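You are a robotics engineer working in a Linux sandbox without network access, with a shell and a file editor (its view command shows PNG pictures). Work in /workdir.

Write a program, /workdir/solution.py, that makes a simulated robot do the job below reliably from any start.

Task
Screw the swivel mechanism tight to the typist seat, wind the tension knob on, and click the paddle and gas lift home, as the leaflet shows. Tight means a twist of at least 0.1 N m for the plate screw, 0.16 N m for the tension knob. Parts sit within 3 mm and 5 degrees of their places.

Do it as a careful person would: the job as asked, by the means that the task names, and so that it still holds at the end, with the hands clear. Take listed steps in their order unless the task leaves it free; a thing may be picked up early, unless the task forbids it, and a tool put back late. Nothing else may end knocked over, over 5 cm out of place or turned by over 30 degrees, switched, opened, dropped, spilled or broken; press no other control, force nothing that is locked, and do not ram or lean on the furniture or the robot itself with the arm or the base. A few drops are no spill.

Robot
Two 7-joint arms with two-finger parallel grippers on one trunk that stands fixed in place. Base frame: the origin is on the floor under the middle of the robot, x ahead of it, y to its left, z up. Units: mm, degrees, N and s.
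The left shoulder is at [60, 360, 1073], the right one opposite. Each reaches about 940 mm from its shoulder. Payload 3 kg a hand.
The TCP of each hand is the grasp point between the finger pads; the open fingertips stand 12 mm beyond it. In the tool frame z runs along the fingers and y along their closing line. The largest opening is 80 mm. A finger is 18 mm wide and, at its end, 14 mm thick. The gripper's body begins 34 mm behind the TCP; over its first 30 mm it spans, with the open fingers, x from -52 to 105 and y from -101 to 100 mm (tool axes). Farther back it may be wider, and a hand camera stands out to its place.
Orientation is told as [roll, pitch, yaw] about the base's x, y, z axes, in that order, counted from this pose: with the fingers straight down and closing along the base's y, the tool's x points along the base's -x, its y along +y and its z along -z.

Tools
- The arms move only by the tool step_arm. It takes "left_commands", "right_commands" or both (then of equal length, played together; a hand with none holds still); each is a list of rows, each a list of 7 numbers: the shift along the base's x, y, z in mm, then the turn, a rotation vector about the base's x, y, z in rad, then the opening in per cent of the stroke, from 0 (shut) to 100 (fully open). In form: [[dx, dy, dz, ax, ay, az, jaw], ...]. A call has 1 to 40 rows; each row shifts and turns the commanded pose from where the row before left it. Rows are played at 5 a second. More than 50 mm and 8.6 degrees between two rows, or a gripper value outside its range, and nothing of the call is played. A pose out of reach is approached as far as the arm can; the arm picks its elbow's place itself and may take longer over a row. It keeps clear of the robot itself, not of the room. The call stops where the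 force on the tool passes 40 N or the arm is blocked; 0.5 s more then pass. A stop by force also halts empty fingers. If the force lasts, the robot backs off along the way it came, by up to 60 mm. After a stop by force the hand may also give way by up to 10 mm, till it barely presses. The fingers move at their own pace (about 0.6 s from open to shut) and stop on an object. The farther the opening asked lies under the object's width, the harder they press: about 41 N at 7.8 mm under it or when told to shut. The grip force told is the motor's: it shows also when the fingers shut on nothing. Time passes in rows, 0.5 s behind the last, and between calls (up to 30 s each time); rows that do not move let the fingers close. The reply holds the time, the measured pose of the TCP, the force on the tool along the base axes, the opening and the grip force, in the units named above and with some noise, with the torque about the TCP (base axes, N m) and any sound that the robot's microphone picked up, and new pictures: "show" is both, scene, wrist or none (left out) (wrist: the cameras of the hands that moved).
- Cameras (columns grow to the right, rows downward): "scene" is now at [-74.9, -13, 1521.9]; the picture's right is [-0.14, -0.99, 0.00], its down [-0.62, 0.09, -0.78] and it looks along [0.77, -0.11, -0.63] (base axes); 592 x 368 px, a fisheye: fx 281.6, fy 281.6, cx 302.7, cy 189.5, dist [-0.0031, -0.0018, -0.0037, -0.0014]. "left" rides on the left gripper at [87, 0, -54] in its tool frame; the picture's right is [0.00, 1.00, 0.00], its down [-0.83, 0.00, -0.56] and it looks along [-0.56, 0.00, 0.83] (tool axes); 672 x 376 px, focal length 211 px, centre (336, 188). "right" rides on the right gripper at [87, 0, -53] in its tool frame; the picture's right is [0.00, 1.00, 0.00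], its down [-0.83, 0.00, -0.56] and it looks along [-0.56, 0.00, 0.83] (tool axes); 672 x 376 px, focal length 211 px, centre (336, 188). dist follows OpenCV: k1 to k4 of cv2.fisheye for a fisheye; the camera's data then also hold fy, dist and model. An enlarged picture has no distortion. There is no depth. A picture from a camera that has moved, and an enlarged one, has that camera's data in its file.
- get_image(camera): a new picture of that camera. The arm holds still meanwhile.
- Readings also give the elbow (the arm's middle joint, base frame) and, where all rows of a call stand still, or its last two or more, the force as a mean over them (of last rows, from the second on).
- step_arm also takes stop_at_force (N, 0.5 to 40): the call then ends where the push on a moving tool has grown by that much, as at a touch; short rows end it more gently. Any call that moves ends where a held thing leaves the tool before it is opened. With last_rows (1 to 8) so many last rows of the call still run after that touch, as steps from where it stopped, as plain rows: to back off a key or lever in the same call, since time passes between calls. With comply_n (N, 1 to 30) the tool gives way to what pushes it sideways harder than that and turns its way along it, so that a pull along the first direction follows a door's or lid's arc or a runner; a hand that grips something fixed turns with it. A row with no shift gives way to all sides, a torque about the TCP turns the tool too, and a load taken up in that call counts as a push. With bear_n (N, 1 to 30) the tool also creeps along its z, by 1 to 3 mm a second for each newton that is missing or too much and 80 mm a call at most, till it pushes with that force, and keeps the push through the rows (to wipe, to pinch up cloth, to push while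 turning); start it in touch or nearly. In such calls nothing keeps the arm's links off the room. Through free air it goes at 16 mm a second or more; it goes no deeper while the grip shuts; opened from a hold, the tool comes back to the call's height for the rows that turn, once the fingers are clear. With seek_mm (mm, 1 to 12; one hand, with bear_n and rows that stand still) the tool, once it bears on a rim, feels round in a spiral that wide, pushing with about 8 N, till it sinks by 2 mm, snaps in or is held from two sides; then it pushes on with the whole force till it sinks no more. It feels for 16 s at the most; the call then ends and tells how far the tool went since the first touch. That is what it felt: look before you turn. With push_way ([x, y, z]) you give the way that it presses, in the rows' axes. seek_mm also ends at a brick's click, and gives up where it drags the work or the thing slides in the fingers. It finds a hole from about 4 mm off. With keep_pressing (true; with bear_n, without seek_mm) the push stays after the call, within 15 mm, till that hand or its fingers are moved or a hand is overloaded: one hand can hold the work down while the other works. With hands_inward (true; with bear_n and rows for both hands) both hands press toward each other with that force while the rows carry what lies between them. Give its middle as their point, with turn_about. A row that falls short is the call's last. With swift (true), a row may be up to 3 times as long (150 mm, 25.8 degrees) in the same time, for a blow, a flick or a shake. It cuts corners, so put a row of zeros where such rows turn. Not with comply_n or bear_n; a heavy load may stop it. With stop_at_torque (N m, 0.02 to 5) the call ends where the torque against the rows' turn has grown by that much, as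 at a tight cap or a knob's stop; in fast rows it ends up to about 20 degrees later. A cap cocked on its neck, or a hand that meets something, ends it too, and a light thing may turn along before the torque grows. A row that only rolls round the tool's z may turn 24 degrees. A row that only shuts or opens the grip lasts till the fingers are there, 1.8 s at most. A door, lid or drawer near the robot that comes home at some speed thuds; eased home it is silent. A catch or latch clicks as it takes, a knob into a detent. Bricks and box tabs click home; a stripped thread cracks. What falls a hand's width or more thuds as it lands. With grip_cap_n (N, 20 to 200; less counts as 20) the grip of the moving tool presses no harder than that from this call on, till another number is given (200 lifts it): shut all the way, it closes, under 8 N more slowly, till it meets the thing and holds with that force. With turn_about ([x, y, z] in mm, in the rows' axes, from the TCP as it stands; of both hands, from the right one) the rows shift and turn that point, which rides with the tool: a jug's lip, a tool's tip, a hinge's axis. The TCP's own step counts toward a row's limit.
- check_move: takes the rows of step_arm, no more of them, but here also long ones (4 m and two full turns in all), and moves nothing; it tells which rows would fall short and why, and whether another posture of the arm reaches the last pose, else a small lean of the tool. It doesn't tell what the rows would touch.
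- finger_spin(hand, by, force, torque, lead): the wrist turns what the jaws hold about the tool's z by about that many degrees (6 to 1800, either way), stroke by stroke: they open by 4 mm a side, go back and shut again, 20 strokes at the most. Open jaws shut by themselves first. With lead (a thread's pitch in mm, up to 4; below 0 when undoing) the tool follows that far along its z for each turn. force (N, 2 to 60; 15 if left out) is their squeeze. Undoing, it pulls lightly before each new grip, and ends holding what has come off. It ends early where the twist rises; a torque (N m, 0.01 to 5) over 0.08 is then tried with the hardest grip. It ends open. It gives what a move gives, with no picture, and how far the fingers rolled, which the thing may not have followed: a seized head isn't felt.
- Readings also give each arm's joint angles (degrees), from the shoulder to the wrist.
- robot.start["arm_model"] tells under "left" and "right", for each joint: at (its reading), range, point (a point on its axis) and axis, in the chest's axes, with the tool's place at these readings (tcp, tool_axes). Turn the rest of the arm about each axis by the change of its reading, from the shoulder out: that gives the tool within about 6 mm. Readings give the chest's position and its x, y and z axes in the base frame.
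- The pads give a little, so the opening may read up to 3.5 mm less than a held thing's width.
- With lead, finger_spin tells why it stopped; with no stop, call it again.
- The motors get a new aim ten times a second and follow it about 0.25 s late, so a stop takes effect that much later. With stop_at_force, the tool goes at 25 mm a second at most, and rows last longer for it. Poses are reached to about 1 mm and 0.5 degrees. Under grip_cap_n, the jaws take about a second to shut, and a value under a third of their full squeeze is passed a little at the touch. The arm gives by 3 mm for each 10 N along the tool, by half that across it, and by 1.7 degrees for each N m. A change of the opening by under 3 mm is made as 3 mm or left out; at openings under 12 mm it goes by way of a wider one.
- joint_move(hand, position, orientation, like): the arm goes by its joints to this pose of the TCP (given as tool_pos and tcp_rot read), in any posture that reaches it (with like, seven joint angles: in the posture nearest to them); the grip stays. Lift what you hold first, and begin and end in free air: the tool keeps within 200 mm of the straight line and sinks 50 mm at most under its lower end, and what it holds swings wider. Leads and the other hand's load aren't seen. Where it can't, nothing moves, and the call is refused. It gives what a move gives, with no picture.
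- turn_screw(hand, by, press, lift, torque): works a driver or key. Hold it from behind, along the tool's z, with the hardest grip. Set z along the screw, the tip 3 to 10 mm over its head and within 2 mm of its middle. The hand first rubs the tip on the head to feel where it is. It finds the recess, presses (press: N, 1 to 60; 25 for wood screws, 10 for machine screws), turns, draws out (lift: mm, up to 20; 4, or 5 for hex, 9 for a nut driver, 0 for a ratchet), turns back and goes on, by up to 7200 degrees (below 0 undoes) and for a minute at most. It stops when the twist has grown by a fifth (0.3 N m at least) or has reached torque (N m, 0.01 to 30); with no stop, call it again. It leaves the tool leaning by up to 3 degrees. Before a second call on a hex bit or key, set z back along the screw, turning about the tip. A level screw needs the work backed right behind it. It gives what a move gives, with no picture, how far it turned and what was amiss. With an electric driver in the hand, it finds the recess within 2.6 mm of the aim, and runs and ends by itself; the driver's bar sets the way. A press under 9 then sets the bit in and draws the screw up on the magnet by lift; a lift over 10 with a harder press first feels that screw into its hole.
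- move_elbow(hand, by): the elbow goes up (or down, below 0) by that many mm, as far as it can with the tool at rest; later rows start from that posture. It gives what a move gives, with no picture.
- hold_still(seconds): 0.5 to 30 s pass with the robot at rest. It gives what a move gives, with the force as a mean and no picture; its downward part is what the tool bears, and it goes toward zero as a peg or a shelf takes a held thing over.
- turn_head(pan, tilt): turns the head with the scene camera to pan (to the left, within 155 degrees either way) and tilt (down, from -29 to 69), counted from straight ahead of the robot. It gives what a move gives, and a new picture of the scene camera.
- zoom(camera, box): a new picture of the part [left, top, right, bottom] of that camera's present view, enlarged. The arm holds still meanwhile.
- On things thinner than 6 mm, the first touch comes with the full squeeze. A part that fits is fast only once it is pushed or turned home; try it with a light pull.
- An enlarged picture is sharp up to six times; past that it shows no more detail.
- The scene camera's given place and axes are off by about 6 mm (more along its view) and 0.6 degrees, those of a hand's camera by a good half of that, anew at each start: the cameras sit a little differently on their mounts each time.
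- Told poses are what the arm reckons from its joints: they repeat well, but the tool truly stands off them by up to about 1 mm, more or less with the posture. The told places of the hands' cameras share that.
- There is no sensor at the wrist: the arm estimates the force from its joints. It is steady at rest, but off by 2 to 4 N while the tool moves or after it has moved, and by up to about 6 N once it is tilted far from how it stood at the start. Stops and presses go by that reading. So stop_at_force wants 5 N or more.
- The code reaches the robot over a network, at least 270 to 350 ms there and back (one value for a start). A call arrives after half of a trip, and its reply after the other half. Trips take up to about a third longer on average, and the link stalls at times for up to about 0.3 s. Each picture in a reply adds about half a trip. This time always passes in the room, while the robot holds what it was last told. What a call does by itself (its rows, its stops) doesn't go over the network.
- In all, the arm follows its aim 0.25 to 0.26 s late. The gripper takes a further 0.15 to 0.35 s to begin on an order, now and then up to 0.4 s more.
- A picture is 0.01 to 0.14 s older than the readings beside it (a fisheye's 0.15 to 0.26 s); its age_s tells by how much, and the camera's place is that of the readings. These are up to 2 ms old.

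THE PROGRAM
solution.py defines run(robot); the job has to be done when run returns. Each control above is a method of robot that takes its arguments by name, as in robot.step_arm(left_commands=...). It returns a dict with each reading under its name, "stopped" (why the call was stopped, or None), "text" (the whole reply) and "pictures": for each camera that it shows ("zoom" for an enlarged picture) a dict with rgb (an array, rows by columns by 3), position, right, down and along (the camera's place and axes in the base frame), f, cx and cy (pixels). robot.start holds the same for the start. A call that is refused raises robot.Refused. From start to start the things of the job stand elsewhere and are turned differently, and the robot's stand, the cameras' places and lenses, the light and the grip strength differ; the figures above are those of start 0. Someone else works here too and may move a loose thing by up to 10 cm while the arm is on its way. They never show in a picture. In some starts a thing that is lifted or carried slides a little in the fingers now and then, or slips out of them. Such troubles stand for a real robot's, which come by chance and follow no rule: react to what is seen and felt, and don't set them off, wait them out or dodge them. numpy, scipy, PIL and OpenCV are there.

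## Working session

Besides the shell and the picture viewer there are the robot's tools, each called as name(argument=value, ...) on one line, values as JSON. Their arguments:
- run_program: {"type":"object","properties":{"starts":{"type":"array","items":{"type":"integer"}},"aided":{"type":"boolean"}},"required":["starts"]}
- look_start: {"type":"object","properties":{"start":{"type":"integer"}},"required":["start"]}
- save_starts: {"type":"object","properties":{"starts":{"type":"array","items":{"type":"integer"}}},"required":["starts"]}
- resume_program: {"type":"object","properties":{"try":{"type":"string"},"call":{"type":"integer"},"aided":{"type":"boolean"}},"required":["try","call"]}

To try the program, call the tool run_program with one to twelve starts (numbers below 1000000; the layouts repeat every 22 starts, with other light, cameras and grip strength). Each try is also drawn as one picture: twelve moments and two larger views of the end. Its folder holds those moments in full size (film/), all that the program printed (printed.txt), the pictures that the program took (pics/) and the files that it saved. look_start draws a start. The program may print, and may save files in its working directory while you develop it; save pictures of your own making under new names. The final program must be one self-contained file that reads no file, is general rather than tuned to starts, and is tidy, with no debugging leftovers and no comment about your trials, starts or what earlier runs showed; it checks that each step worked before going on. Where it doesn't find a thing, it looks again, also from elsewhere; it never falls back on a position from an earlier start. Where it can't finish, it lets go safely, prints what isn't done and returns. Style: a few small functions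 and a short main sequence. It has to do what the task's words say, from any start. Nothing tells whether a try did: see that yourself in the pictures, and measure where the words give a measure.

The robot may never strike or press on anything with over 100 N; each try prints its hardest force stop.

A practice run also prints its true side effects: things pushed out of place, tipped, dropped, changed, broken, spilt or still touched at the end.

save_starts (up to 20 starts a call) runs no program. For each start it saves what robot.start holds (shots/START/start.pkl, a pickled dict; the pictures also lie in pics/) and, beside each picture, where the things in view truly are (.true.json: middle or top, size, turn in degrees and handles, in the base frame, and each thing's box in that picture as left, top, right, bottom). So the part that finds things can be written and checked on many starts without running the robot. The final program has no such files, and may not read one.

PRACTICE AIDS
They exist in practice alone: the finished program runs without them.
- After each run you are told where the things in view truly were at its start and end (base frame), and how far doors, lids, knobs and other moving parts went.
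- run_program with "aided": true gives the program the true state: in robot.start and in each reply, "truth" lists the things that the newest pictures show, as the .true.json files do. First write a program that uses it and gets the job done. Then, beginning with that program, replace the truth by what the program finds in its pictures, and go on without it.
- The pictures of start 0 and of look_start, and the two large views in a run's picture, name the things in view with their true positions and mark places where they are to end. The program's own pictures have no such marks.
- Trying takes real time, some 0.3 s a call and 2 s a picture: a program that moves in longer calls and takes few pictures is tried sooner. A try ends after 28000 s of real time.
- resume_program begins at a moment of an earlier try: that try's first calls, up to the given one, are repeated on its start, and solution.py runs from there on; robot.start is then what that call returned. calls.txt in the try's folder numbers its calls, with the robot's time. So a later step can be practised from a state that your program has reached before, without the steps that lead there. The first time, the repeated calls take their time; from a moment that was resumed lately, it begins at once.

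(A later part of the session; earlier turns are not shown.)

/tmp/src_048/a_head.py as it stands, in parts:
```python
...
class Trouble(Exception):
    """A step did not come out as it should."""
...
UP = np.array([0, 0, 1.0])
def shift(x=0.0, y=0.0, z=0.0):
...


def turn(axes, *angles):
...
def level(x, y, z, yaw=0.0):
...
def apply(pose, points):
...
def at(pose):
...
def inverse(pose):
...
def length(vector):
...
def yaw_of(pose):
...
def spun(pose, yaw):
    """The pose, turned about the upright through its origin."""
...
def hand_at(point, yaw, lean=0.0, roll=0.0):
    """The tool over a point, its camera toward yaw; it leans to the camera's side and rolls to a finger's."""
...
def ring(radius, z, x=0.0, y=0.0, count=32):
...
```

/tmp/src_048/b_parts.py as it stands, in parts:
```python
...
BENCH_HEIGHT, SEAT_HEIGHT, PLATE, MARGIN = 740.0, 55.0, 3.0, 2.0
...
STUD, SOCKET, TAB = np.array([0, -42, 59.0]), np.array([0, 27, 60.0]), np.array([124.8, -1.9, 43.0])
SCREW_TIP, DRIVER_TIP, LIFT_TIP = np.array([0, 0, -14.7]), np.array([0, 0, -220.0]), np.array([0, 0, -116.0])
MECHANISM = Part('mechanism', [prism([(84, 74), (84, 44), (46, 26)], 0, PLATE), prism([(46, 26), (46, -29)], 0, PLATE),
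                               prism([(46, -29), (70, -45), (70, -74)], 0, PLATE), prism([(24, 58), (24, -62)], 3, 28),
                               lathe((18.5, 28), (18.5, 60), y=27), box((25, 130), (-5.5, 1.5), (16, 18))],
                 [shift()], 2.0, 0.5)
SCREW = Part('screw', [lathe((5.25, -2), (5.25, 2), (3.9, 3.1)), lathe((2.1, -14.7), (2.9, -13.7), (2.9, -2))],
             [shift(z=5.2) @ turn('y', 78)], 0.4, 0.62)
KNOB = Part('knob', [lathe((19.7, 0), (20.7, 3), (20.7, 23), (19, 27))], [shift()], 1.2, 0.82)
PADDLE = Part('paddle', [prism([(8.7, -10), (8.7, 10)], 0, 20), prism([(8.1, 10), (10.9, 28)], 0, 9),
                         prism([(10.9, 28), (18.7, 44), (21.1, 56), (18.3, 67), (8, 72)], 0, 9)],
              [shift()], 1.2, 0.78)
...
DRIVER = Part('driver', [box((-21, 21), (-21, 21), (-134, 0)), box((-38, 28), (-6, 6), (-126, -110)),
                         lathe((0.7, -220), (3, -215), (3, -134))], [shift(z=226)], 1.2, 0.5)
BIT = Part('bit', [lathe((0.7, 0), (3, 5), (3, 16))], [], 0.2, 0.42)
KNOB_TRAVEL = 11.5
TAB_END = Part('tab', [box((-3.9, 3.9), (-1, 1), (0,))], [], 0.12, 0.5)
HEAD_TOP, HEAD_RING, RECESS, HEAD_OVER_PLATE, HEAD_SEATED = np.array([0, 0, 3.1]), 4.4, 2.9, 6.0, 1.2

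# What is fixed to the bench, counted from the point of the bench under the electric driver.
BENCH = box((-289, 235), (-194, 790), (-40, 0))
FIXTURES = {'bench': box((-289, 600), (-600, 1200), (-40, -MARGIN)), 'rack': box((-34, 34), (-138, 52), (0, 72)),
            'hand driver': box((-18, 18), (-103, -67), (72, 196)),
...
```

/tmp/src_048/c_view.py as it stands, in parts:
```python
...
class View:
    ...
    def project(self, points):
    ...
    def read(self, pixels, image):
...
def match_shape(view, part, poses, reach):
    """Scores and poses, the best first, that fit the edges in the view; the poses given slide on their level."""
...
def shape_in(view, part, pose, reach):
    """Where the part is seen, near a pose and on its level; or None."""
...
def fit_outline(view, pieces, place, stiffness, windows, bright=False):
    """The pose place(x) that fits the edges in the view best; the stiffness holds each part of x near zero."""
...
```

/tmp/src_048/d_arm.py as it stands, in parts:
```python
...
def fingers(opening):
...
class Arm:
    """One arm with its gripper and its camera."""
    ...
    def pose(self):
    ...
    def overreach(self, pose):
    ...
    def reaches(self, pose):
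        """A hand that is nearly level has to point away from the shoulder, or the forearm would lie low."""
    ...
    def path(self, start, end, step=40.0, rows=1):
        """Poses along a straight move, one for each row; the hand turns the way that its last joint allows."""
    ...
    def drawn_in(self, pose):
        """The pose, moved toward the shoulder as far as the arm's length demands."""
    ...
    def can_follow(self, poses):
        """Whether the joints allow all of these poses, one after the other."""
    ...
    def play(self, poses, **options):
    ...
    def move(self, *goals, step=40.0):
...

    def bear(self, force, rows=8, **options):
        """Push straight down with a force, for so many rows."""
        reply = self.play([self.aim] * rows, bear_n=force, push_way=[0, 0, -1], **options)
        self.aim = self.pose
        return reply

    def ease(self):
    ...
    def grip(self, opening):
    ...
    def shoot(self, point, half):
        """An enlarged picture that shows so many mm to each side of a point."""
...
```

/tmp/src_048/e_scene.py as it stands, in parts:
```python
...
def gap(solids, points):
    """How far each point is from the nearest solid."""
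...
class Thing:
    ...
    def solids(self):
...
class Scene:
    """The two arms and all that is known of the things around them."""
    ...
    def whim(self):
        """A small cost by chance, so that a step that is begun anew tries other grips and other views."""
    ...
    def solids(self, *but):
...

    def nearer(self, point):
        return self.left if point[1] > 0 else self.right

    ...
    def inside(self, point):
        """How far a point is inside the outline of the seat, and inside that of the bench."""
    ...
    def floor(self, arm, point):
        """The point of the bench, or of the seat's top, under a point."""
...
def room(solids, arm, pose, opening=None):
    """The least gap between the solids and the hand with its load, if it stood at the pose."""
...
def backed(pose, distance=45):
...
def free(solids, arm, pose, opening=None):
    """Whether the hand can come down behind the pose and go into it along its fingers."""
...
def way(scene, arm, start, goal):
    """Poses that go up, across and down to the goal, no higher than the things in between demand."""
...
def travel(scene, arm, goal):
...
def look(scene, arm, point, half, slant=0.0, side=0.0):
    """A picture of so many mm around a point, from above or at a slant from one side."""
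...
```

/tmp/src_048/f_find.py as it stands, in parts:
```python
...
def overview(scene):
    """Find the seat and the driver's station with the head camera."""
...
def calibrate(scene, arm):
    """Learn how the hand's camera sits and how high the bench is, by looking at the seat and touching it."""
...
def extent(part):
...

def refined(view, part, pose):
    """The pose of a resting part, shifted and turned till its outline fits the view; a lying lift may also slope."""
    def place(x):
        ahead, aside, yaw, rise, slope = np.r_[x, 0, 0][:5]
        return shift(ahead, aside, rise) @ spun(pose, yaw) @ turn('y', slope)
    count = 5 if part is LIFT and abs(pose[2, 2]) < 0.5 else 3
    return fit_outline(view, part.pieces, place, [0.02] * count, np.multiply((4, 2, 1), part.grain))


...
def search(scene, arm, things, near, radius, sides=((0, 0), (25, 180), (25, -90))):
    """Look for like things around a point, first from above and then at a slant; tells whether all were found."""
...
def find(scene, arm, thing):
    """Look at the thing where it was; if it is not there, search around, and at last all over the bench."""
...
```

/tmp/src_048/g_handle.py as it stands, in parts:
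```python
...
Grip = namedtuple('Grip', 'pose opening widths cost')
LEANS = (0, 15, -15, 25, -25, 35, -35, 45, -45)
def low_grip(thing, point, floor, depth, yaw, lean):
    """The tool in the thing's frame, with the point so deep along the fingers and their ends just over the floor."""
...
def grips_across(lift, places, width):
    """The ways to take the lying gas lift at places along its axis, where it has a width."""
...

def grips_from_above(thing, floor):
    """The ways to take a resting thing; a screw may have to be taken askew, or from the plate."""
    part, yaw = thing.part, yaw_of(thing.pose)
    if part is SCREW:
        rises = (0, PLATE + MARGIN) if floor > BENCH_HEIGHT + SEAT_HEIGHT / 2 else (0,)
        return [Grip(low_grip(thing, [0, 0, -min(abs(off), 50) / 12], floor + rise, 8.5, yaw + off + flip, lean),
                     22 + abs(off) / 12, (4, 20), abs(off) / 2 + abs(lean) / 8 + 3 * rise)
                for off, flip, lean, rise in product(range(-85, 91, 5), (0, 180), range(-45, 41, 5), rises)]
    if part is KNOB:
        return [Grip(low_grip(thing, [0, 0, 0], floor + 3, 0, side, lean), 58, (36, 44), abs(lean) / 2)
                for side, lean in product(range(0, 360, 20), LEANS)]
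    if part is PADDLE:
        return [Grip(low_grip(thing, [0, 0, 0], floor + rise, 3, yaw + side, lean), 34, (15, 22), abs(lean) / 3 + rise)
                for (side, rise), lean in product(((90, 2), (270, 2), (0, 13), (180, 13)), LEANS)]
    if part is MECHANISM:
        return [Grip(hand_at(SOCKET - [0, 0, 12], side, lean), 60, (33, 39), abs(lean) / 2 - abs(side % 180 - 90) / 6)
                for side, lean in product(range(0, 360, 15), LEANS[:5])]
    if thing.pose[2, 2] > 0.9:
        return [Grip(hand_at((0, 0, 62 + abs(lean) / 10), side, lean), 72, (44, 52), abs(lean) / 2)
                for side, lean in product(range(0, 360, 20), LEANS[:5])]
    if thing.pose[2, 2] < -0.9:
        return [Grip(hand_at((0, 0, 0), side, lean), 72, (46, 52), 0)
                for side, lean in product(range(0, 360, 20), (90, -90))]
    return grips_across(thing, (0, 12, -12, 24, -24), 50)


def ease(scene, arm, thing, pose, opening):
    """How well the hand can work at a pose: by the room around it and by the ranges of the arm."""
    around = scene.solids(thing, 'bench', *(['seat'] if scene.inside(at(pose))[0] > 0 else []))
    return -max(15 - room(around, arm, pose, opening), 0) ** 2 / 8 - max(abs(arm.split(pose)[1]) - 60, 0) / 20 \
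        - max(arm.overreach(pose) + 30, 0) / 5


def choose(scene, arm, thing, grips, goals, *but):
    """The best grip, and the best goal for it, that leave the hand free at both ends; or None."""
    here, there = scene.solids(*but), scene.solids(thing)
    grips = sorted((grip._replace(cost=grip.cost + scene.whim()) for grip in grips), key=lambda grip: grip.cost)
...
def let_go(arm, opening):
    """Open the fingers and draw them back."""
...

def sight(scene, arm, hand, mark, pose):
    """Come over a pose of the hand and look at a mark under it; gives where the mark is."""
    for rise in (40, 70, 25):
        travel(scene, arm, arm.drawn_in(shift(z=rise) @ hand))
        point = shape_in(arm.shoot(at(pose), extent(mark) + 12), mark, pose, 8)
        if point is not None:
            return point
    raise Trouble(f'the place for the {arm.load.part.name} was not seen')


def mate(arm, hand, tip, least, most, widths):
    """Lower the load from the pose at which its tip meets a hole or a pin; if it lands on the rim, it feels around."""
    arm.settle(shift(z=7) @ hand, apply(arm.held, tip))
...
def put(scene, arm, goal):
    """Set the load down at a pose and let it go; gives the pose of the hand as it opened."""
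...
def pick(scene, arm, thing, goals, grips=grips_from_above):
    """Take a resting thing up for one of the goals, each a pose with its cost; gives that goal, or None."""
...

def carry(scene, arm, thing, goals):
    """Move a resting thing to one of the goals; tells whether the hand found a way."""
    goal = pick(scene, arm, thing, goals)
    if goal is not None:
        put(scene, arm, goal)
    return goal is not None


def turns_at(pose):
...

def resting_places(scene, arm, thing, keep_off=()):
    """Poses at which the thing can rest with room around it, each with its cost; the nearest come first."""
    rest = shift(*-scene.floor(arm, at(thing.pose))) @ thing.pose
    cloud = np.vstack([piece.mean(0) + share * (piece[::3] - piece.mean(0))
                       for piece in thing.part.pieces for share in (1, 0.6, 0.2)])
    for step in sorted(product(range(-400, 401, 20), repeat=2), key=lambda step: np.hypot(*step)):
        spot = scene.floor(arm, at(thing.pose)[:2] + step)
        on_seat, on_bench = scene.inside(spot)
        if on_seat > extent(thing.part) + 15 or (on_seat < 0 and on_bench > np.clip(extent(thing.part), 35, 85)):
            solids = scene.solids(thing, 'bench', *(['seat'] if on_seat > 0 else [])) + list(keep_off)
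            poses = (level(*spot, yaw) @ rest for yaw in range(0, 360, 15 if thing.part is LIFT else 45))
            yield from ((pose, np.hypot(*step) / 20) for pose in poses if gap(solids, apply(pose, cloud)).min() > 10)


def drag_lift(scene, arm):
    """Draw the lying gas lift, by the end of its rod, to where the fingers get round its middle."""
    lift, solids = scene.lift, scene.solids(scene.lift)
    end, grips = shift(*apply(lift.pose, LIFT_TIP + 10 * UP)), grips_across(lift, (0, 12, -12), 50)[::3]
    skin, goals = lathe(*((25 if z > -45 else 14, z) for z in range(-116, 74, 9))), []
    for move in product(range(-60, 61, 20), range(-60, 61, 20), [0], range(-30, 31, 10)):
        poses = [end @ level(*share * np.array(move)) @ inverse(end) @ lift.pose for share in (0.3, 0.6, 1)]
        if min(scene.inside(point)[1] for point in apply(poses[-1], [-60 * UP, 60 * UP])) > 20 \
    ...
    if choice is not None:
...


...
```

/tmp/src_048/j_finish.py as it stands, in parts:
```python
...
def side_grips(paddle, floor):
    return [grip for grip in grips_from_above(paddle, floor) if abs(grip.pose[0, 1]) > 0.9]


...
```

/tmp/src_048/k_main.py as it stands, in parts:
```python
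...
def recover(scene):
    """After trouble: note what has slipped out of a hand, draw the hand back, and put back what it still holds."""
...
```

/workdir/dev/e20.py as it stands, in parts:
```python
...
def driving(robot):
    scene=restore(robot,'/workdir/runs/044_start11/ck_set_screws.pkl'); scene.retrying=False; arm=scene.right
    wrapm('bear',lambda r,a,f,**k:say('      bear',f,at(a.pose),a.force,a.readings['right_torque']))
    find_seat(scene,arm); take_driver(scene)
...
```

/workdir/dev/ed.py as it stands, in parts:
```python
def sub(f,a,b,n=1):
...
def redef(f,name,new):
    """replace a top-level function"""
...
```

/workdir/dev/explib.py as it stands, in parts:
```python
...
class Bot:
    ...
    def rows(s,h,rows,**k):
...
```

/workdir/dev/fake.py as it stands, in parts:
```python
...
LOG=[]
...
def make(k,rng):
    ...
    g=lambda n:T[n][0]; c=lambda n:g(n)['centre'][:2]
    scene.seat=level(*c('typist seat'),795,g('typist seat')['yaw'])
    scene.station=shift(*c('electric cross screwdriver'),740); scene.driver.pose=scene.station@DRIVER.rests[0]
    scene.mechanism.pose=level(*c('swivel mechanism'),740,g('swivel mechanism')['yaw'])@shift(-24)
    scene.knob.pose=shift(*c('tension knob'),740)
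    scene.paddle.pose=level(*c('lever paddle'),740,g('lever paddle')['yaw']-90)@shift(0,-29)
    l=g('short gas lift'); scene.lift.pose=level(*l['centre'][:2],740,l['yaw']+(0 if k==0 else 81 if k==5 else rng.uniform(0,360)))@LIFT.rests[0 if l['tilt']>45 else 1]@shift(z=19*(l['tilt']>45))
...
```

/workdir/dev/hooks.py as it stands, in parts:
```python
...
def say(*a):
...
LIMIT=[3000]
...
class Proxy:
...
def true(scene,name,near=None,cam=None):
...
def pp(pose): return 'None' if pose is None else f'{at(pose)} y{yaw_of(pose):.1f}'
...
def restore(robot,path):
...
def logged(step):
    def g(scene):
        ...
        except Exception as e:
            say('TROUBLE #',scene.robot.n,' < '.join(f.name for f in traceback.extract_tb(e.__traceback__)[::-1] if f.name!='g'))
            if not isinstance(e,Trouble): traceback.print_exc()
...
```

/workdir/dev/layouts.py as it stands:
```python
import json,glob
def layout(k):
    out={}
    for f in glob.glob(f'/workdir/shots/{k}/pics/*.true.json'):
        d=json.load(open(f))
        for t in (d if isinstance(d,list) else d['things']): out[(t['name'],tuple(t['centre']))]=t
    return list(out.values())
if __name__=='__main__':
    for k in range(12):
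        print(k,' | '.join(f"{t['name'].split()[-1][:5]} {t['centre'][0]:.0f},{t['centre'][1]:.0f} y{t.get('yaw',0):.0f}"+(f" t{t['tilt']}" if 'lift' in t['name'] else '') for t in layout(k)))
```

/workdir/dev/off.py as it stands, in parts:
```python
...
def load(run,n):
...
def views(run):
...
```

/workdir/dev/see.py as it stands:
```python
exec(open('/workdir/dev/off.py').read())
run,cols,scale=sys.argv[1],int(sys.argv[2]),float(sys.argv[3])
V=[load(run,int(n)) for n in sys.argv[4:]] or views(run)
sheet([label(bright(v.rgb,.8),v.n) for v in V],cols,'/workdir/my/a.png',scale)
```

```bash
cd /workdir && python3 dev/see.py 048_start25 4 0.7 456 459 474 478 481 510 508 683 2>&1 | tail -n 3; ls runs/048_start25/v | sed -n '100,135p' | tr '\n' ' '
```

```text
0419.pkl 0428.pkl 0430.pkl 0443.pkl 0444.pkl 0453.pkl 0456.pkl 0459.pkl 0469.pkl 0472.pkl 0474.pkl 0476.pkl 0478.pkl 0481.pkl 0487.pkl 0506.pkl 0508.pkl 0510.pkl 0512.pkl 0514.pkl 0516.pkl 0518.pkl 0520.pkl 0522.pkl 0524.pkl 0526.pkl 0528.pkl 0530.pkl 0532.pkl 0534.pkl 0536.pkl 0538.pkl 0540.pkl 0542.pkl 0546.pkl 0548.pkl 
```

View /workdir/my/a.png

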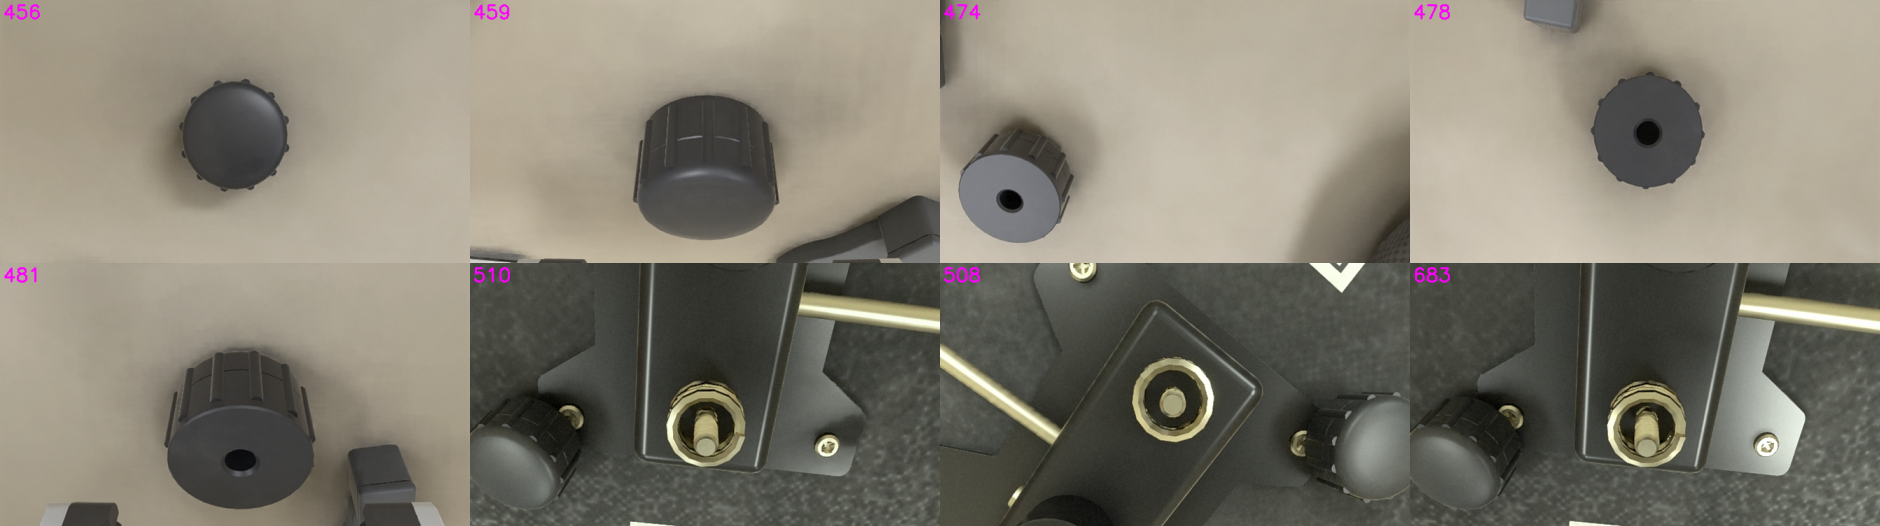

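```bash
cd /workdir && cat > dev/x22.py <<'E'
exec(open('/workdir/dev/fake.py').read())
scene=restore(None,'/workdir/runs/048_start32/ck_drive_screws.pkl'); arm=scene.left; k=scene.knob
print(scene.left.readings['arm_model']['left']['range'], scene.left.readings['arm_model']['left']['at'])
print(np.array(scene.left.readings['arm_model']['left']['point']))
for lean in (35,45,50,55,60,65):
  for depth,rise in ((0,3),(8,3),(8,8),(8,13)):
    best=[]
    for side in range(0,360,20):
      for s in (1,-1):
        g=low_grip(k,[0,0,0],arm.bench+rise,depth,side,s*lean); p=k.pose@g
        best.append((round(arm.overreach(p)),side,s,round(room(scene.solids(),arm,p,58),1),arm.reaches(p),free(scene.solids(),arm,p,58)))
    print(lean,depth,rise,sorted(best)[:3])
for n in (508,510,683):
    v=load('048_start25',n); near=np.array([591,-3,794.9])
    print(n,[(round(float(s),2),at(p)[:2]) for s,p in match_shape(v,KNOB,[shift(*near)],40)[:3]])
for v in views('048_start25'):
    if 510<v.n<675:
        near=np.array([591,-3,794.9]); u=v.project(near+[0,0,14])
        if 20<u[0]<v.rgb.shape[1]-20 and 20<u[1]<v.rgb.shape[0]-20 and abs(v.e['point'][2]-794.9)<3:
            print(v.n,v.e['by'][-2],v.e['point'],[(round(float(s),2),at(p)[:2].round().tolist()) for s,p in match_shape(v,KNOB,[shift(*v.e['point'])],300)[:6]])
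E
python3 dev/x22.py
```

```text
[[-164.0, 164.0], [-99.0, 99.0], [-164.0, 164.0], [6.0, 174.0], [-164.0, 164.0], [-33.0, 179.0], [-209.0, 119.0]] [14.89, -14.6, 7.57, 133.42, 2.16, 61.08, 21.11]
[[ 60.  360.    0. ]
 [ 60.  360.    0. ]
 [-17.  380.5 305.8]
 [ 56.7 349.6 326.4]
 [406.2 211.  212.9]
 [406.2 211.  212.9]
 [488.3 179.2 105.9]]
35 0 3 [(12, 0, -1, np.float64(5.0), np.False_, np.False_), (12, 180, 1, np.float64(5.0), np.False_, np.False_), (16, 20, -1, np.float64(5.0), np.False_, np.False_)]
35 8 3 [(12, 0, -1, np.float64(5.0), np.False_, np.False_), (12, 180, 1, np.float64(5.0), np.False_, np.False_), (16, 20, -1, np.float64(5.0), np.False_, np.False_)]
35 8 8 [(11, 0, -1, np.float64(8.3), np.False_, np.False_), (11, 180, 1, np.float64(8.3), np.False_, np.False_), (15, 20, -1, np.float64(8.3), np.False_, np.False_)]
35 8 13 [(10, 0, -1, np.float64(8.3), np.False_, np.False_), (10, 180, 1, np.float64(8.3), np.False_, np.False_), (13, 20, -1, np.float64(8.3), np.False_, np.False_)]
45 0 3 [(6, 0, -1, np.float64(5.0), np.False_, np.False_), (6, 180, 1, np.float64(-13.0), np.False_, np.False_), (8, 20, -1, np.float64(5.0), np.False_, np.False_)]
45 8 3 [(4, 0, -1, np.float64(5.0), np.False_, np.False_), (4, 180, 1, np.float64(-13.0), np.False_, np.False_), (6, 20, -1, np.float64(5.0), np.False_, np.False_)]
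45 8 8 [(3, 0, -1, np.float64(8.3), np.False_, np.False_), (3, 180, 1, np.float64(-8.0), np.False_, np.False_), (5, 20, -1, np.float64(8.3), np.False_, np.False_)]
45 8 13 [(1, 0, -1, np.float64(8.3), np.False_, np.False_), (1, 180, 1, np.float64(-3.0), np.False_, np.False_), (3, 20, -1, np.float64(8.3), np.False_, np.False_)]
50 0 3 [(6, 0, -1, np.float64(5.0), np.False_, np.False_), (6, 20, -1, np.float64(5.0), np.False_, np.False_), (6, 160, 1, np.float64(-18.3), np.False_, np.False_)]
50 8 3 [(4, 0, -1, np.float64(5.0), np.False_, np.False_), (4, 20, -1, np.float64(5.0), np.False_, np.False_), (4, 160, 1, np.float64(-18.3), np.False_, np.False_)]
50 8 8 [(2, 0, -1, np.float64(8.3), np.False_, np.False_), (2, 20, -1, np.float64(8.3), np.False_, np.False_), (2, 160, 1, np.float64(-17.0), np.False_, np.False_)]
50 8 13 [(0, 0, -1, np.float64(8.3), np.False_, np.False_), (0, 180, 1, np.float64(-12.0), np.False_, np.False_), (1, 20, -1, np.float64(8.3), np.False_, np.False_)]
55 0 3 [(6, 20, -1, np.float64(2.8), np.False_, np.False_), (6, 160, 1, np.float64(-8.9), np.False_, np.False_), (6, 200, 1, np.float64(-8.9), np.False_, np.False_)]
55 8 3 [(3, 20, -1, np.float64(2.8), np.False_, np.False_), (3, 160, 1, np.float64(-8.9), np.False_, np.False_), (3, 200, 1, np.float64(-8.9), np.False_, np.False_)]
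55 8 8 [(1, 20, -1, np.float64(7.8), np.False_, np.False_), (1, 160, 1, np.float64(-13.9), np.False_, np.False_), (1, 200, 1, np.float64(-13.9), np.False_, np.False_)]
55 8 13 [(-1, 20, -1, np.float64(8.3), True, True), (-1, 160, 1, np.float64(-18.9), True, False), (-1, 200, 1, np.float64(-18.9), True, False)]
60 0 3 [(6, 20, -1, np.float64(-3.5), np.False_, np.False_), (6, 160, 1, np.float64(-13.7), np.False_, np.False_), (6, 200, 1, np.float64(-13.7), np.False_, np.False_)]
60 8 3 [(2, 20, -1, np.float64(-3.5), np.False_, np.False_), (2, 160, 1, np.float64(-13.7), np.False_, np.False_), (2, 200, 1, np.float64(-13.7), np.False_, np.False_)]
60 8 8 [(1, 20, -1, np.float64(1.5), np.False_, np.False_), (1, 160, 1, np.float64(-8.7), np.False_, np.False_), (1, 200, 1, np.float64(-8.7), np.False_, np.False_)]
60 8 13 [(-1, 20, -1, np.float64(6.5), True, True), (-1, 160, 1, np.float64(-8.8), True, False), (-1, 200, 1, np.float64(-8.8), True, False)]
65 0 3 [(7, 20, -1, np.float64(-9.7), np.False_, np.False_), (7, 160, 1, np.float64(-16.1), np.False_, np.False_), (7, 200, 1, np.float64(-16.1), np.False_, np.False_)]
65 8 3 [(2, 20, -1, np.float64(-9.7), np.False_, np.False_), (2, 160, 1, np.float64(-16.1), np.False_, np.False_), (2, 200, 1, np.float64(-16.1), np.False_, np.False_)]
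65 8 8 [(1, 20, -1, np.float64(-4.7), np.False_, np.False_), (1, 160, 1, np.float64(-18.5), np.False_, np.False_), (1, 200, 1, np.float64(-18.5), np.False_, np.False_)]
65 8 13 [(-1, 20, -1, np.float64(0.3), True, False), (-1, 160, 1, np.float64(-13.5), True, False), (-1, 200, 1, np.float64(-13.5), True, False)]
508 [(0.29, array([593., -13.])), (0.26, array([585.8,  12.2]))]
510 [(0.31, array([594.2,  -8.2])), (0.26, array([606.2, -29.8])), (0.23, array([575. ,  12.2]))]
683 [(0.31, array([594.2,  -7. ])), (0.24, array([607.4, -31. ])), (0.21, array([575. ,  12.2]))]
512 search [612.36 -79.59 794.9 ] [(0.64, [686.0, -90.0]), (0.63, [611.0, -81.0]), (0.44, [592.0, 1.0]), (0.42, [606.0, -33.0]), (0.39, [676.0, -300.0]), (0.35, [580.0, -299.0])]
516 search [ 612.36 -367.09  794.9 ] [(0.54, [610.0, -67.0]), (0.48, [744.0, -411.0]), (0.46, [624.0, -417.0]), (0.43, [744.0, -429.0]), (0.42, [770.0, -335.0]), (0.4, [684.0, -79.0])]
520 search [612.36 207.91 794.9 ] [(0.86, [694.0, 408.0]), (0.56, [590.0, -7.0]), (0.52, [596.0, 426.0]), (0.41, [771.0, 399.0]), (0.37, [716.0, -19.0]), (0.35, [782.0, 412.0])]
526 search [612.36 -79.59 794.9 ] [(0.57, [700.0, -88.0]), (0.54, [621.0, -81.0]), (0.46, [562.0, -297.0]), (0.46, [645.0, -298.0]), (0.41, [590.0, -368.0]), (0.4, [670.0, -90.0])]
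534 search [612.36 207.91 794.9 ] [(0.64, [668.0, 411.0]), (0.54, [749.0, 398.0]), (0.5, [761.0, 411.0]), (0.47, [840.0, 239.0]), (0.46, [746.0, 413.0]), (0.39, [602.0, -12.0])]
540 search [612.36 -79.59 794.9 ] [(0.67, [687.0, -76.0]), (0.64, [609.0, -74.0]), (0.51, [621.0, -74.0]), (0.51, [870.0, 168.0]), (0.46, [401.0, -173.0]), (0.41, [614.0, -59.0])]
554 search [899.86 -79.59 794.9 ] [(0.47, [675.0, -34.0]), (0.47, [1004.0, -162.0]), (0.43, [985.0, -80.0]), (0.4, [955.0, 25.0]), (0.4, [981.0, -54.0]), (0.4, [1020.0, -165.0])]
560 search [ 704.08 -105.08  794.9 ] [(0.68, [888.0, 190.0]), (0.65, [612.0, -79.0]), (0.6, [681.0, -88.0]), (0.41, [580.0, 3.0]), (0.37, [601.0, -13.0]), (0.34, [967.0, -122.0])]
568 search [ 416.58 -105.08  794.9 ] [(0.7, [621.0, -76.0]), (0.45, [598.0, 1.0]), (0.44, [483.0, -298.0]), (0.4, [588.0, -128.0]), (0.36, [364.0, 127.0]), (0.35, [160.0, -157.0])]
576 search [ 704.08 -105.08  794.9 ] [(0.69, [693.0, -87.0]), (0.55, [854.0, 191.0]), (0.52, [603.0, -374.0]), (0.47, [603.0, -395.0]), (0.46, [613.0, -79.0]), (0.43, [576.0, -302.0])]
584 search [ 416.58 -105.08  794.9 ] [(0.63, [640.0, -80.0]), (0.47, [683.0, -134.0]), (0.46, [695.0, -93.0]), (0.44, [533.0, -303.0]), (0.43, [685.0, -152.0]), (0.43, [580.0, -395.0])]
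592 search [ 704.08 -105.08  794.9 ] [(0.76, [680.0, -73.0]), (0.54, [602.0, -71.0]), (0.48, [460.0, -189.0]), (0.45, [642.0, -76.0]), (0.43, [592.0, -3.0]), (0.43, [945.0, 29.0])]
601 search [ 416.58 -105.08  794.9 ] [(0.51, [625.0, -58.0]), (0.51, [693.0, -155.0]), (0.41, [622.0, -161.0]), (0.4, [276.0, -190.0]), (0.37, [593.0, -124.0]), (0.36, [591.0, -11.0])]
613 search [ 704.08 -120.08  794.7 ] [(0.68, [609.0, -78.0]), (0.68, [681.0, -86.0]), (0.42, [594.0, -6.0]), (0.42, [697.0, -307.0]), (0.41, [620.0, -397.0]), (0.39, [633.0, -407.0])]
633 search [704.08 167.42 794.7 ] [(0.66, [678.0, 406.0]), (0.6, [771.0, 406.0]), (0.58, [759.0, 392.0]), (0.56, [612.0, -100.0]), (0.52, [756.0, 409.0]), (0.51, [853.0, 232.0])]
637 search [ 704.08 -120.08  794.7 ] [(0.73, [693.0, -88.0]), (0.52, [603.0, -376.0]), (0.52, [613.0, -78.0]), (0.5, [627.0, -80.0]), (0.47, [722.0, -416.0]), (0.46, [602.0, -397.0])]
647 search [ 416.58 -120.08  794.7 ] [(0.65, [642.0, -78.0]), (0.44, [581.0, -397.0]), (0.43, [532.0, -305.0]), (0.4, [622.0, -307.0]), (0.39, [599.0, -2.0]), (0.39, [641.0, -24.0])]
659 search [ 704.08 -120.08  794.7 ] [(0.67, [608.0, -80.0]), (0.63, [682.0, -86.0]), (0.5, [716.0, -412.0]), (0.4, [814.0, -322.0]), (0.39, [680.0, -313.0]), (0.38, [590.0, -5.0])]
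669 search [ 416.58 -120.08  794.7 ] [(0.58, [616.0, -68.0]), (0.43, [339.0, -182.0]), (0.42, [592.0, -19.0]), (0.41, [705.0, -62.0]), (0.37, [693.0, -83.0]), (0.34, [643.0, -28.0])]
```

```bash
cd /workdir && cat > /tmp/p3.py <<'E'
exec(open('/workdir/dev/ed.py').read())
redef('src/f_find.py','refined','''
def refined(view, part, pose):
    """The pose of a resting part, shifted and turned on its level till its outline fits the view."""
    def place(x):
        return shift(*x[:2]) @ spun(pose, x[2])
    return fit_outline(view, part.pieces, place, [0.02] * 3, np.multiply((4, 2, 1), part.grain))
''')
sub('src/b_parts.py',"KNOB_TRAVEL = 11.5\n","""KNOB_TRAVEL = 11.5

# How a knob and a paddle may lie after a fall, and how a paddle is set down so that it tips onto its underside.
KNOB_UPSIDE_DOWN, KNOB_ON_SIDE = shift(z=27) @ turn('x', 180), shift(z=20.7) @ turn('x', 90) @ shift(z=-13.5)
PADDLE_UPSIDE_DOWN = shift(y=10) @ turn('x', -10) @ shift(0, -10, 20) @ turn('y', 180)
PADDLE_ON_TIP = turn('x', -62) @ shift(y=-72)
""")
redef('src/g_handle.py','grips_from_above','''
def grips_from_above(thing, floor):
    """The ways to take a resting thing; a screw may have to be taken askew, or from the plate."""
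    part, yaw = thing.part, yaw_of(thing.pose)
    if part is SCREW:
        rises = (0, PLATE + MARGIN) if floor > BENCH_HEIGHT + SEAT_HEIGHT / 2 else (0,)
        return [Grip(low_grip(thing, [0, 0, -min(abs(off), 50) / 12], floor + rise, 8.5, yaw + off + flip, lean),
                     22 + abs(off) / 12, (4, 20), abs(off) / 2 + abs(lean) / 8 + 3 * rise)
                for off, flip, lean, rise in product(range(-85, 91, 5), (0, 180), range(-45, 41, 5), rises)]
    if part is KNOB:
        return [Grip(low_grip(thing, [0, 0, 0], floor + rise, depth, side, lean), 58, (36, 44), abs(lean) / 2 + depth)
                for side, lean, (rise, depth) in product(range(0, 360, 20), LEANS + (-55,), ((3, 0), (12, 8)))]
    if part is PADDLE:
        holds = ((0, 17, 90, 2), (0, 20, 0, 13), (56, 42, 90, 1))
        return [Grip(low_grip(thing, [0, y, 0], floor + rise, 3, yaw + side + flip, lean), width + 16,
                     (width - 4, width + 4), abs(lean) / 3 + rise + y / 5)
                for (y, width, side, rise), flip, lean in product(holds, (0, 180), LEANS)]
    if part is MECHANISM:
        return [Grip(hand_at(SOCKET - [0, 0, 12], side, lean), 66, (33, 40), abs(lean) / 2 - abs(side % 180 - 90) / 6)
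                for side, lean in product(range(0, 360, 15), LEANS[:5])]
    if thing.pose[2, 2] > 0.9:
        return [Grip(hand_at((0, 0, 62 + abs(lean) / 10), side, lean), 72, (44, 52), abs(lean) / 2)
                for side, lean in product(range(0, 360, 20), LEANS[:5])]
    if thing.pose[2, 2] < -0.9:
        return [Grip(hand_at((0, 0, 0), side, lean), 72, (46, 52), 0)
                for side, lean in product(range(0, 360, 20), (90, -90))]
    return grips_across(thing, (0, 12, -12, 24, -24), 50)


def grips_to_tumble(thing, floor):
    """The ways to take a knob or a paddle across its x axis, with the hand leaning far."""
    width, heights = (40, (8, 13.5, 19)) if thing.part is KNOB else (17, (4, 8))
    return [Grip(inverse(thing.pose) @ hand_at(apply(thing.pose, height * UP), yaw_of(thing.pose) + side, lean),
                 width + 16, (width - 4, width + 4), abs(abs(lean) - 45) / 5)
            for height, side, lean in product(heights, (90, -90), range(-55, 56, 5))]
''')
sub('src/g_handle.py','''def carry(scene, arm, thing, goals):
    """Move a resting thing to one of the goals; tells whether the hand found a way."""
    goal = pick(scene, arm, thing, goals)
''','''def carry(scene, arm, thing, goals, grips=grips_from_above):
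    """Move a resting thing to one of the goals; tells whether the hand found a way."""
    goal = pick(scene, arm, thing, goals, grips)
''')
sub('src/g_handle.py','''def resting_places(scene, arm, thing, keep_off=()):
    """Poses at which the thing can rest with room around it, each with its cost; the nearest come first."""
    rest = shift(*-scene.floor(arm, at(thing.pose))) @ thing.pose
''','''def resting_places(scene, arm, thing, keep_off=(), rest=None):
    """Poses at which the thing can rest with room around it, each with its cost; the nearest come first."""
    rest = shift(*-scene.floor(arm, at(thing.pose))) @ thing.pose if rest is None else rest
    spare = 25 if thing.part is MECHANISM else 10
''')
sub('src/g_handle.py',"apply(pose, cloud)).min() > 10)","apply(pose, cloud)).min() > spare)")
sub('src/g_handle.py','''def drag_lift(''','''def tumble(scene, arm, thing, rest):
    """Set a knob or a paddle down in another way than it lies; a knob that stands may be gripped from any side."""
    places, was = list(islice(resting_places(scene, arm, thing, rest=rest), 240))[::3], thing.pose
    for yaw in (0, 90, 45, 135) if thing.part is KNOB and abs(was[2, 2]) > 0.9 else (0,):
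        thing.pose = spun(was, yaw)
        if carry(scene, arm, thing, places, grips_to_tumble):
            return True
    return False


def drag(scene, arm, thing):
    """Press shut fingers on a thing that no grip can take where it lies, and draw it nearer and into the open."""
    points, solids = apply(thing.pose, np.vstack(thing.part.pieces)), scene.solids(thing)
    top, walls = points[points[:, 2] > points[:, 2].max() - 1.5].mean(0), scene.walls(thing)
    pulls = [pull for pull in ring(35, 0, count=16) if max(scene.inside(top + pull)) > 20
             and all(gap(walls, points + share * pull).min() > -1 for share in (0.2, 0.5, 1))]
    pulls.sort(key=lambda pull: scene.whim() - min(gap(walls, points + pull).min(), 25)
               + max(length(top + pull - arm.shoulder) - 800, 0))
    offsets = np.r_[[[0, 0, 0]], ring(13 if thing.part is KNOB else 5, 0, count=8)]
    for pull, lean, offset, yaw in product(pulls[:4], LEANS, offsets, range(0, 360, 30)):
        ends = apply(hand_at((0, 0, 0), yaw, lean), fingers(0))
        hand = hand_at(top + offset - ends[ends[:, 2] < ends[:, 2].min() + 0.5].mean(0), yaw, lean)
        if all(free(solids, arm, shift(*share * pull) @ hand, 0) for share in (0, 0.5, 1)):
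            arm.opening = 0
            travel(scene, arm, backed(hand))
            arm.move(arm.drawn_in(shift(z=6) @ hand), step=8)
            if arm.feel(shift(z=-4) @ hand):
                arm.press(8, arm.path(arm.aim, shift(*pull) @ arm.aim, 3))
                thing.pose = shift(*pull) @ thing.pose
            let_go(arm, 0)
            return True
    return False


def drag_lift(''')
sub('src/d_arm.py','''    def bear(self, force, rows=8, **options):
        """Push straight down with a force, for so many rows."""
        reply = self.play([self.aim] * rows, bear_n=force, push_way=[0, 0, -1], **options)
        self.aim = self.pose
        return reply
''','''    def press(self, force, poses, **options):
        """Push straight down with a force while going through some poses."""
        self.play(poses, bear_n=force, push_way=[0, 0, -1], **options)
        self.aim = self.pose

    def bear(self, force, rows=8, **options):
        self.press(force, [self.aim] * rows, **options)
''')
sub('src/e_scene.py','''    def nearer(self''','''    def walls(self, thing, point=None):
        """The solids around a thing, or around a point for it, without the one that it rests on."""
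        on_seat = self.inside(at(thing.pose) if point is None else point)[0] > 0
        return self.solids(thing, 'bench', *['seat'] * int(on_seat))

    def nearer(self''')
sub('src/g_handle.py',"""    around = scene.solids(thing, 'bench', *(['seat'] if scene.inside(at(pose))[0] > 0 else []))
""","""    around = scene.walls(thing, at(pose))
""")
sub('src/g_handle.py',"""scene.solids(thing, 'bench', *(['seat'] if on_seat > 0 else [])) + list(keep_off)""","scene.walls(thing, spot) + list(keep_off)")
redef('src/g_handle.py','sight','''
def sight(scene, arm, hand, mark, pose):
    """Come over a pose of the hand and look at a mark under it, if need be past the load; gives where the mark is."""
    for rise, aside in ((40, 0), (40, 45), (40, -45), (70, 0), (25, 0)):
        travel(scene, arm, arm.drawn_in(shift(z=rise) @ hand @ shift(y=aside)))
        point = shape_in(arm.shoot(at(pose), extent(mark) + 12), mark, pose, 8)
        if point is not None:
            if aside:
                travel(scene, arm, arm.drawn_in(shift(z=rise) @ hand))
            return point
    raise Trouble(f'the place for the {arm.load.part.name} was not seen')
''')
sub('src/j_finish.py',"if abs(grip.pose[0, 1]) > 0.9]","if abs(grip.pose[0, 1]) > 0.9 and grip.pose[1, 3] < 20]")
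E
python3 /tmp/p3.py; python3 dev/lint.py
cat > dev/e21.py <<'E'
def lite(robot,side):
    scene=Scene(robot)
    for arm in scene.arms: arm.move(shift(z=max(arm.home[2, 3] - arm.aim[2, 3], 0)) @ arm.aim, arm.home)
    overview(scene); arm=getattr(scene,side); calibrate(scene,arm)
    T=robot.start['truth']; scene.robot.turn_head(pan=0,tilt=42); T=T+scene.robot.truth
    def g(n): return [t for t in T if t['name']==n][0]
    c=lambda n:g(n)['centre'][:2]
    scene.station=shift(*c('electric cross screwdriver'),arm.bench); scene.driver.pose=scene.station@DRIVER.rests[0]
    scene.mechanism.pose=level(*c('swivel mechanism'),740,g('swivel mechanism')['yaw'])@shift(-24)
    scene.knob.pose=shift(*c('tension knob'),740)
    scene.paddle.pose=level(*c('lever paddle'),740,g('lever paddle')['yaw']-90)@shift(0,-29)
    return scene,arm
def safely(scene,f,*a):
    try: return f(*a)
    except Trouble as e:
        say('TROUBLE #',scene.robot.n,e,' < '.join(x.name for x in traceback.extract_tb(e.__traceback__)[::-1])); recover(scene)
def lifts(robot):
    scene,arm=lite(robot,'right'); lift=scene.lift
    search(scene, arm, [lift], apply(scene.station, [-170, -100, 0]), 300)
    search(scene, arm, scene.screws, apply(scene.station, [-225, 0, 0]), 450, [(0, 0)])
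    def one(along,flip):
        find(scene,arm,lift)
        mouth=at(scene.seat)+[-40,0,85]
        def grips(t,floor):
            G=grips_across(t,(along,),50)
            return [g for g in G if (g.pose[2,0]>0)==flip]
        goal=pick(scene,arm,lift,turns_at(shift(*mouth-LIFT_TIP)),grips)
        if goal is None: return say('no grip',along,flip)
        for tag in ('level','upright'):
            if tag=='upright': travel(scene,arm,goal@inverse(arm.held))
            v=arm.shoot(at(arm.pose),400); p=arm.pose@arm.held
            say(' INHAND',along,flip,tag,v.n,apply(p,[0,0,-18.5]),round(np.degrees(np.arccos(p[2,2]))),true(scene,'lift'),arm.readings['right_torque'])
        put(scene,arm,lift.pose)
    for a in ((0,True),(-24,True),(24,True),(0,False)): safely(scene,one,*a)
    for s in scene.screws[:3]:
        if s.pose is not None:
            def d():
                find(scene,arm,s); was=at(s.pose); r=drag(scene,arm,s); say(' DRAG',r,was,at(s.pose)-was); find(scene,arm,s); say('   moved',at(s.pose)-was)
            safely(scene,d)
def flips(robot):
    scene,arm=lite(robot,'left')
    for lean in (35,50):
        out=[]
        for over in range(0,16,2):
            p=hand_at((900,360,800),0,-lean); p=shift(over-arm.overreach(p))@p; p=shift(over-arm.overreach(p))@p
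            out.append((over,arm.can_follow(way(scene,arm,arm.aim,backed(p))+[p])))
        say('REACH',lean,out)
    def peek(t,tag):
        for ang in ((0,0),(17,180)):
            v=look(scene,arm,scene.floor(arm,at(t.pose)),15+1.25*extent(t.part),*ang); say(' PEEK',tag,v.n,pp(t.pose),true(scene,t.part.name))
    knob,paddle=scene.knob,scene.paddle
    for t in (knob,paddle):
        def d():
            find(scene,arm,t); was=at(t.pose); r=drag(scene,arm,t); say(' DRAG',r,was,at(t.pose)-was); find(scene,arm,t); say('   moved',at(t.pose)-was)
        safely(scene,d)
    def k():
        for tag,rest in (('side',KNOB_ON_SIDE),('down',KNOB_UPSIDE_DOWN),('side',KNOB_ON_SIDE),('up',shift())):
            say(' TUMBLE',tag,tumble(scene,arm,knob,rest)); peek(knob,tag)
    safely(scene,k)
    def p():
        say(' TUMBLE',tumble(scene,arm,paddle,turn('x',-118)@shift(0,-72,-9)))
        paddle.pose=level(*at(paddle.pose)[:2],arm.bench,yaw_of(paddle.pose)+180)@shift(y=-35)
        peek(paddle,'down'); find(scene,arm,paddle); peek(paddle,'down')
        paddle.pose=paddle.pose@PADDLE_UPSIDE_DOWN
        say(' TUMBLE',tumble(scene,arm,paddle,PADDLE_ON_TIP)); find(scene,arm,paddle); peek(paddle,'up')
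    safely(scene,p)
    def s():
        for t,y in ((knob,60),(paddle,0)):
            find(scene,arm,t); carry(scene,arm,t,turns_at(shift(*at(scene.seat)+[-100,y+40,0]))); peek(t,'seat')
            v=look(scene,arm,at(scene.seat),230); say(' WIDE',v.n)
    safely(scene,s)
def run(robot):
    T=[t for t in robot.start['truth'] if t['name']=='typist seat'][0]['centre']
    LEFT=[(712,142),(758,-1),(768,-82),(764,83)]
    try: (flips if min(np.hypot(T[0]-x,T[1]-y) for x,y in LEFT)<4 else lifts)(Proxy(robot))
    except Enough: pass
LIMIT[0]=900
E
cat > dev/x23.py <<'E'
exec(open('/workdir/dev/fake.py').read())
Arm.feel0=Arm.feel
def feel(s,goal,**k): s.feel0(goal,**k); return True
def test(name,f):
    LOG.clear(); t0=time.time()
    try: r=f()
    except Trouble as e: r=e
    print(name,r,LOG,round(time.time()-t0))
for k in (32,33,25,28):
    scene=restore(None,f'/workdir/runs/048_start{k}/ck_survey.pkl'); arm=scene.left; knob,paddle=scene.knob,scene.paddle
    Arm.feel=feel
    for t in (knob,paddle): was=at(t.pose); test('drag',lambda:(drag(scene,arm,t),was,at(t.pose)-was))
    Arm.feel=Arm.feel0
    for rest in (KNOB_ON_SIDE,KNOB_UPSIDE_DOWN,KNOB_ON_SIDE,shift()): test('knob',lambda:(tumble(scene,arm,knob,rest),at(knob.pose)))
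    test('paddle',lambda:tumble(scene,arm,paddle,turn('x',-118)@shift(0,-72,-9)))
    paddle.pose=level(*at(paddle.pose)[:2],arm.bench,yaw_of(paddle.pose)+180)@shift(y=-35)@PADDLE_UPSIDE_DOWN
    test('paddle',lambda:tumble(scene,arm,paddle,PADDLE_ON_TIP))
E
timeout 550 python3 dev/x23.py 2>&1 | grep -v -i gimbal
```

```text
undefined set()
unused {'own', 'KNOB_ON_SIDE', 'PADDLE_UPSIDE_DOWN', 'PADDLE_ON_TIP', 'drag', 'KNOB_UPSIDE_DOWN', 'tumble'}
long [371, 776, 966, 1017, 1200, 1204, 1329, 1567] lines 1748
drag (True, array([944.29, 364.19, 739.8 ]), array([-35.,   0.,   0.])) [] 0
drag (False, array([943.53, 484.79, 739.8 ]), array([0., 0., 0.])) [] 0
knob (False, array([909.29, 364.19, 739.8 ])) [] 0
knob (False, array([909.29, 364.19, 739.8 ])) [] 0
knob (False, array([909.29, 364.19, 739.8 ])) [] 0
knob (True, array([889.29, 384.19, 739.8 ])) ['l:knob(3)'] 0
paddle False [] 0
paddle True ['l:paddle(0)'] 0
drag (True, array([851.95, 244.59, 739.2 ]), array([-35.,   0.,   0.])) [] 0
drag (True, array([927.84, 364.43, 739.2 ]), array([-35.,   0.,   0.])) [] 0
knob (False, array([816.95, 244.59, 739.2 ])) [] 1
knob (False, array([816.95, 244.59, 739.2 ])) [] 1
knob (False, array([816.95, 244.59, 739.2 ])) [] 1
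knob (True, array([836.95, 244.59, 739.2 ])) ['l:knob(2)'] 0
paddle False [] 0
paddle True ['l:paddle(3)'] 0
drag (True, array([846.68, 158.04, 739.7 ]), array([-13.39,  32.34,   0.  ])) [] 0
drag (True, array([864.11, 252.59, 739.7 ]), array([-35.,   0.,   0.])) [] 0
knob (False, array([833.29, 190.37, 739.7 ])) [] 1
knob (False, array([833.29, 190.37, 739.7 ])) [] 1
knob (False, array([833.29, 190.37, 739.7 ])) [] 1
knob (True, array([773.29, 130.37, 739.7 ])) ['l:knob(7)'] 1
paddle False [] 0
paddle False [] 0
drag (True, array([874.59, 312.73, 740.1 ]), array([-35.,   0.,   0.])) [] 0
drag (True, array([928.64, 448.83, 740.1 ]), array([-35.,   0.,   0.])) [] 0
knob (False, array([839.59, 312.73, 740.1 ])) [] 1
knob (False, array([839.59, 312.73, 740.1 ])) [] 1
knob (False, array([839.59, 312.73, 740.1 ])) [] 1
knob (True, array([799.59, 312.73, 740.1 ])) ['l:knob(2)'] 0
paddle False [] 0
paddle True ['l:paddle(2)'] 0
```

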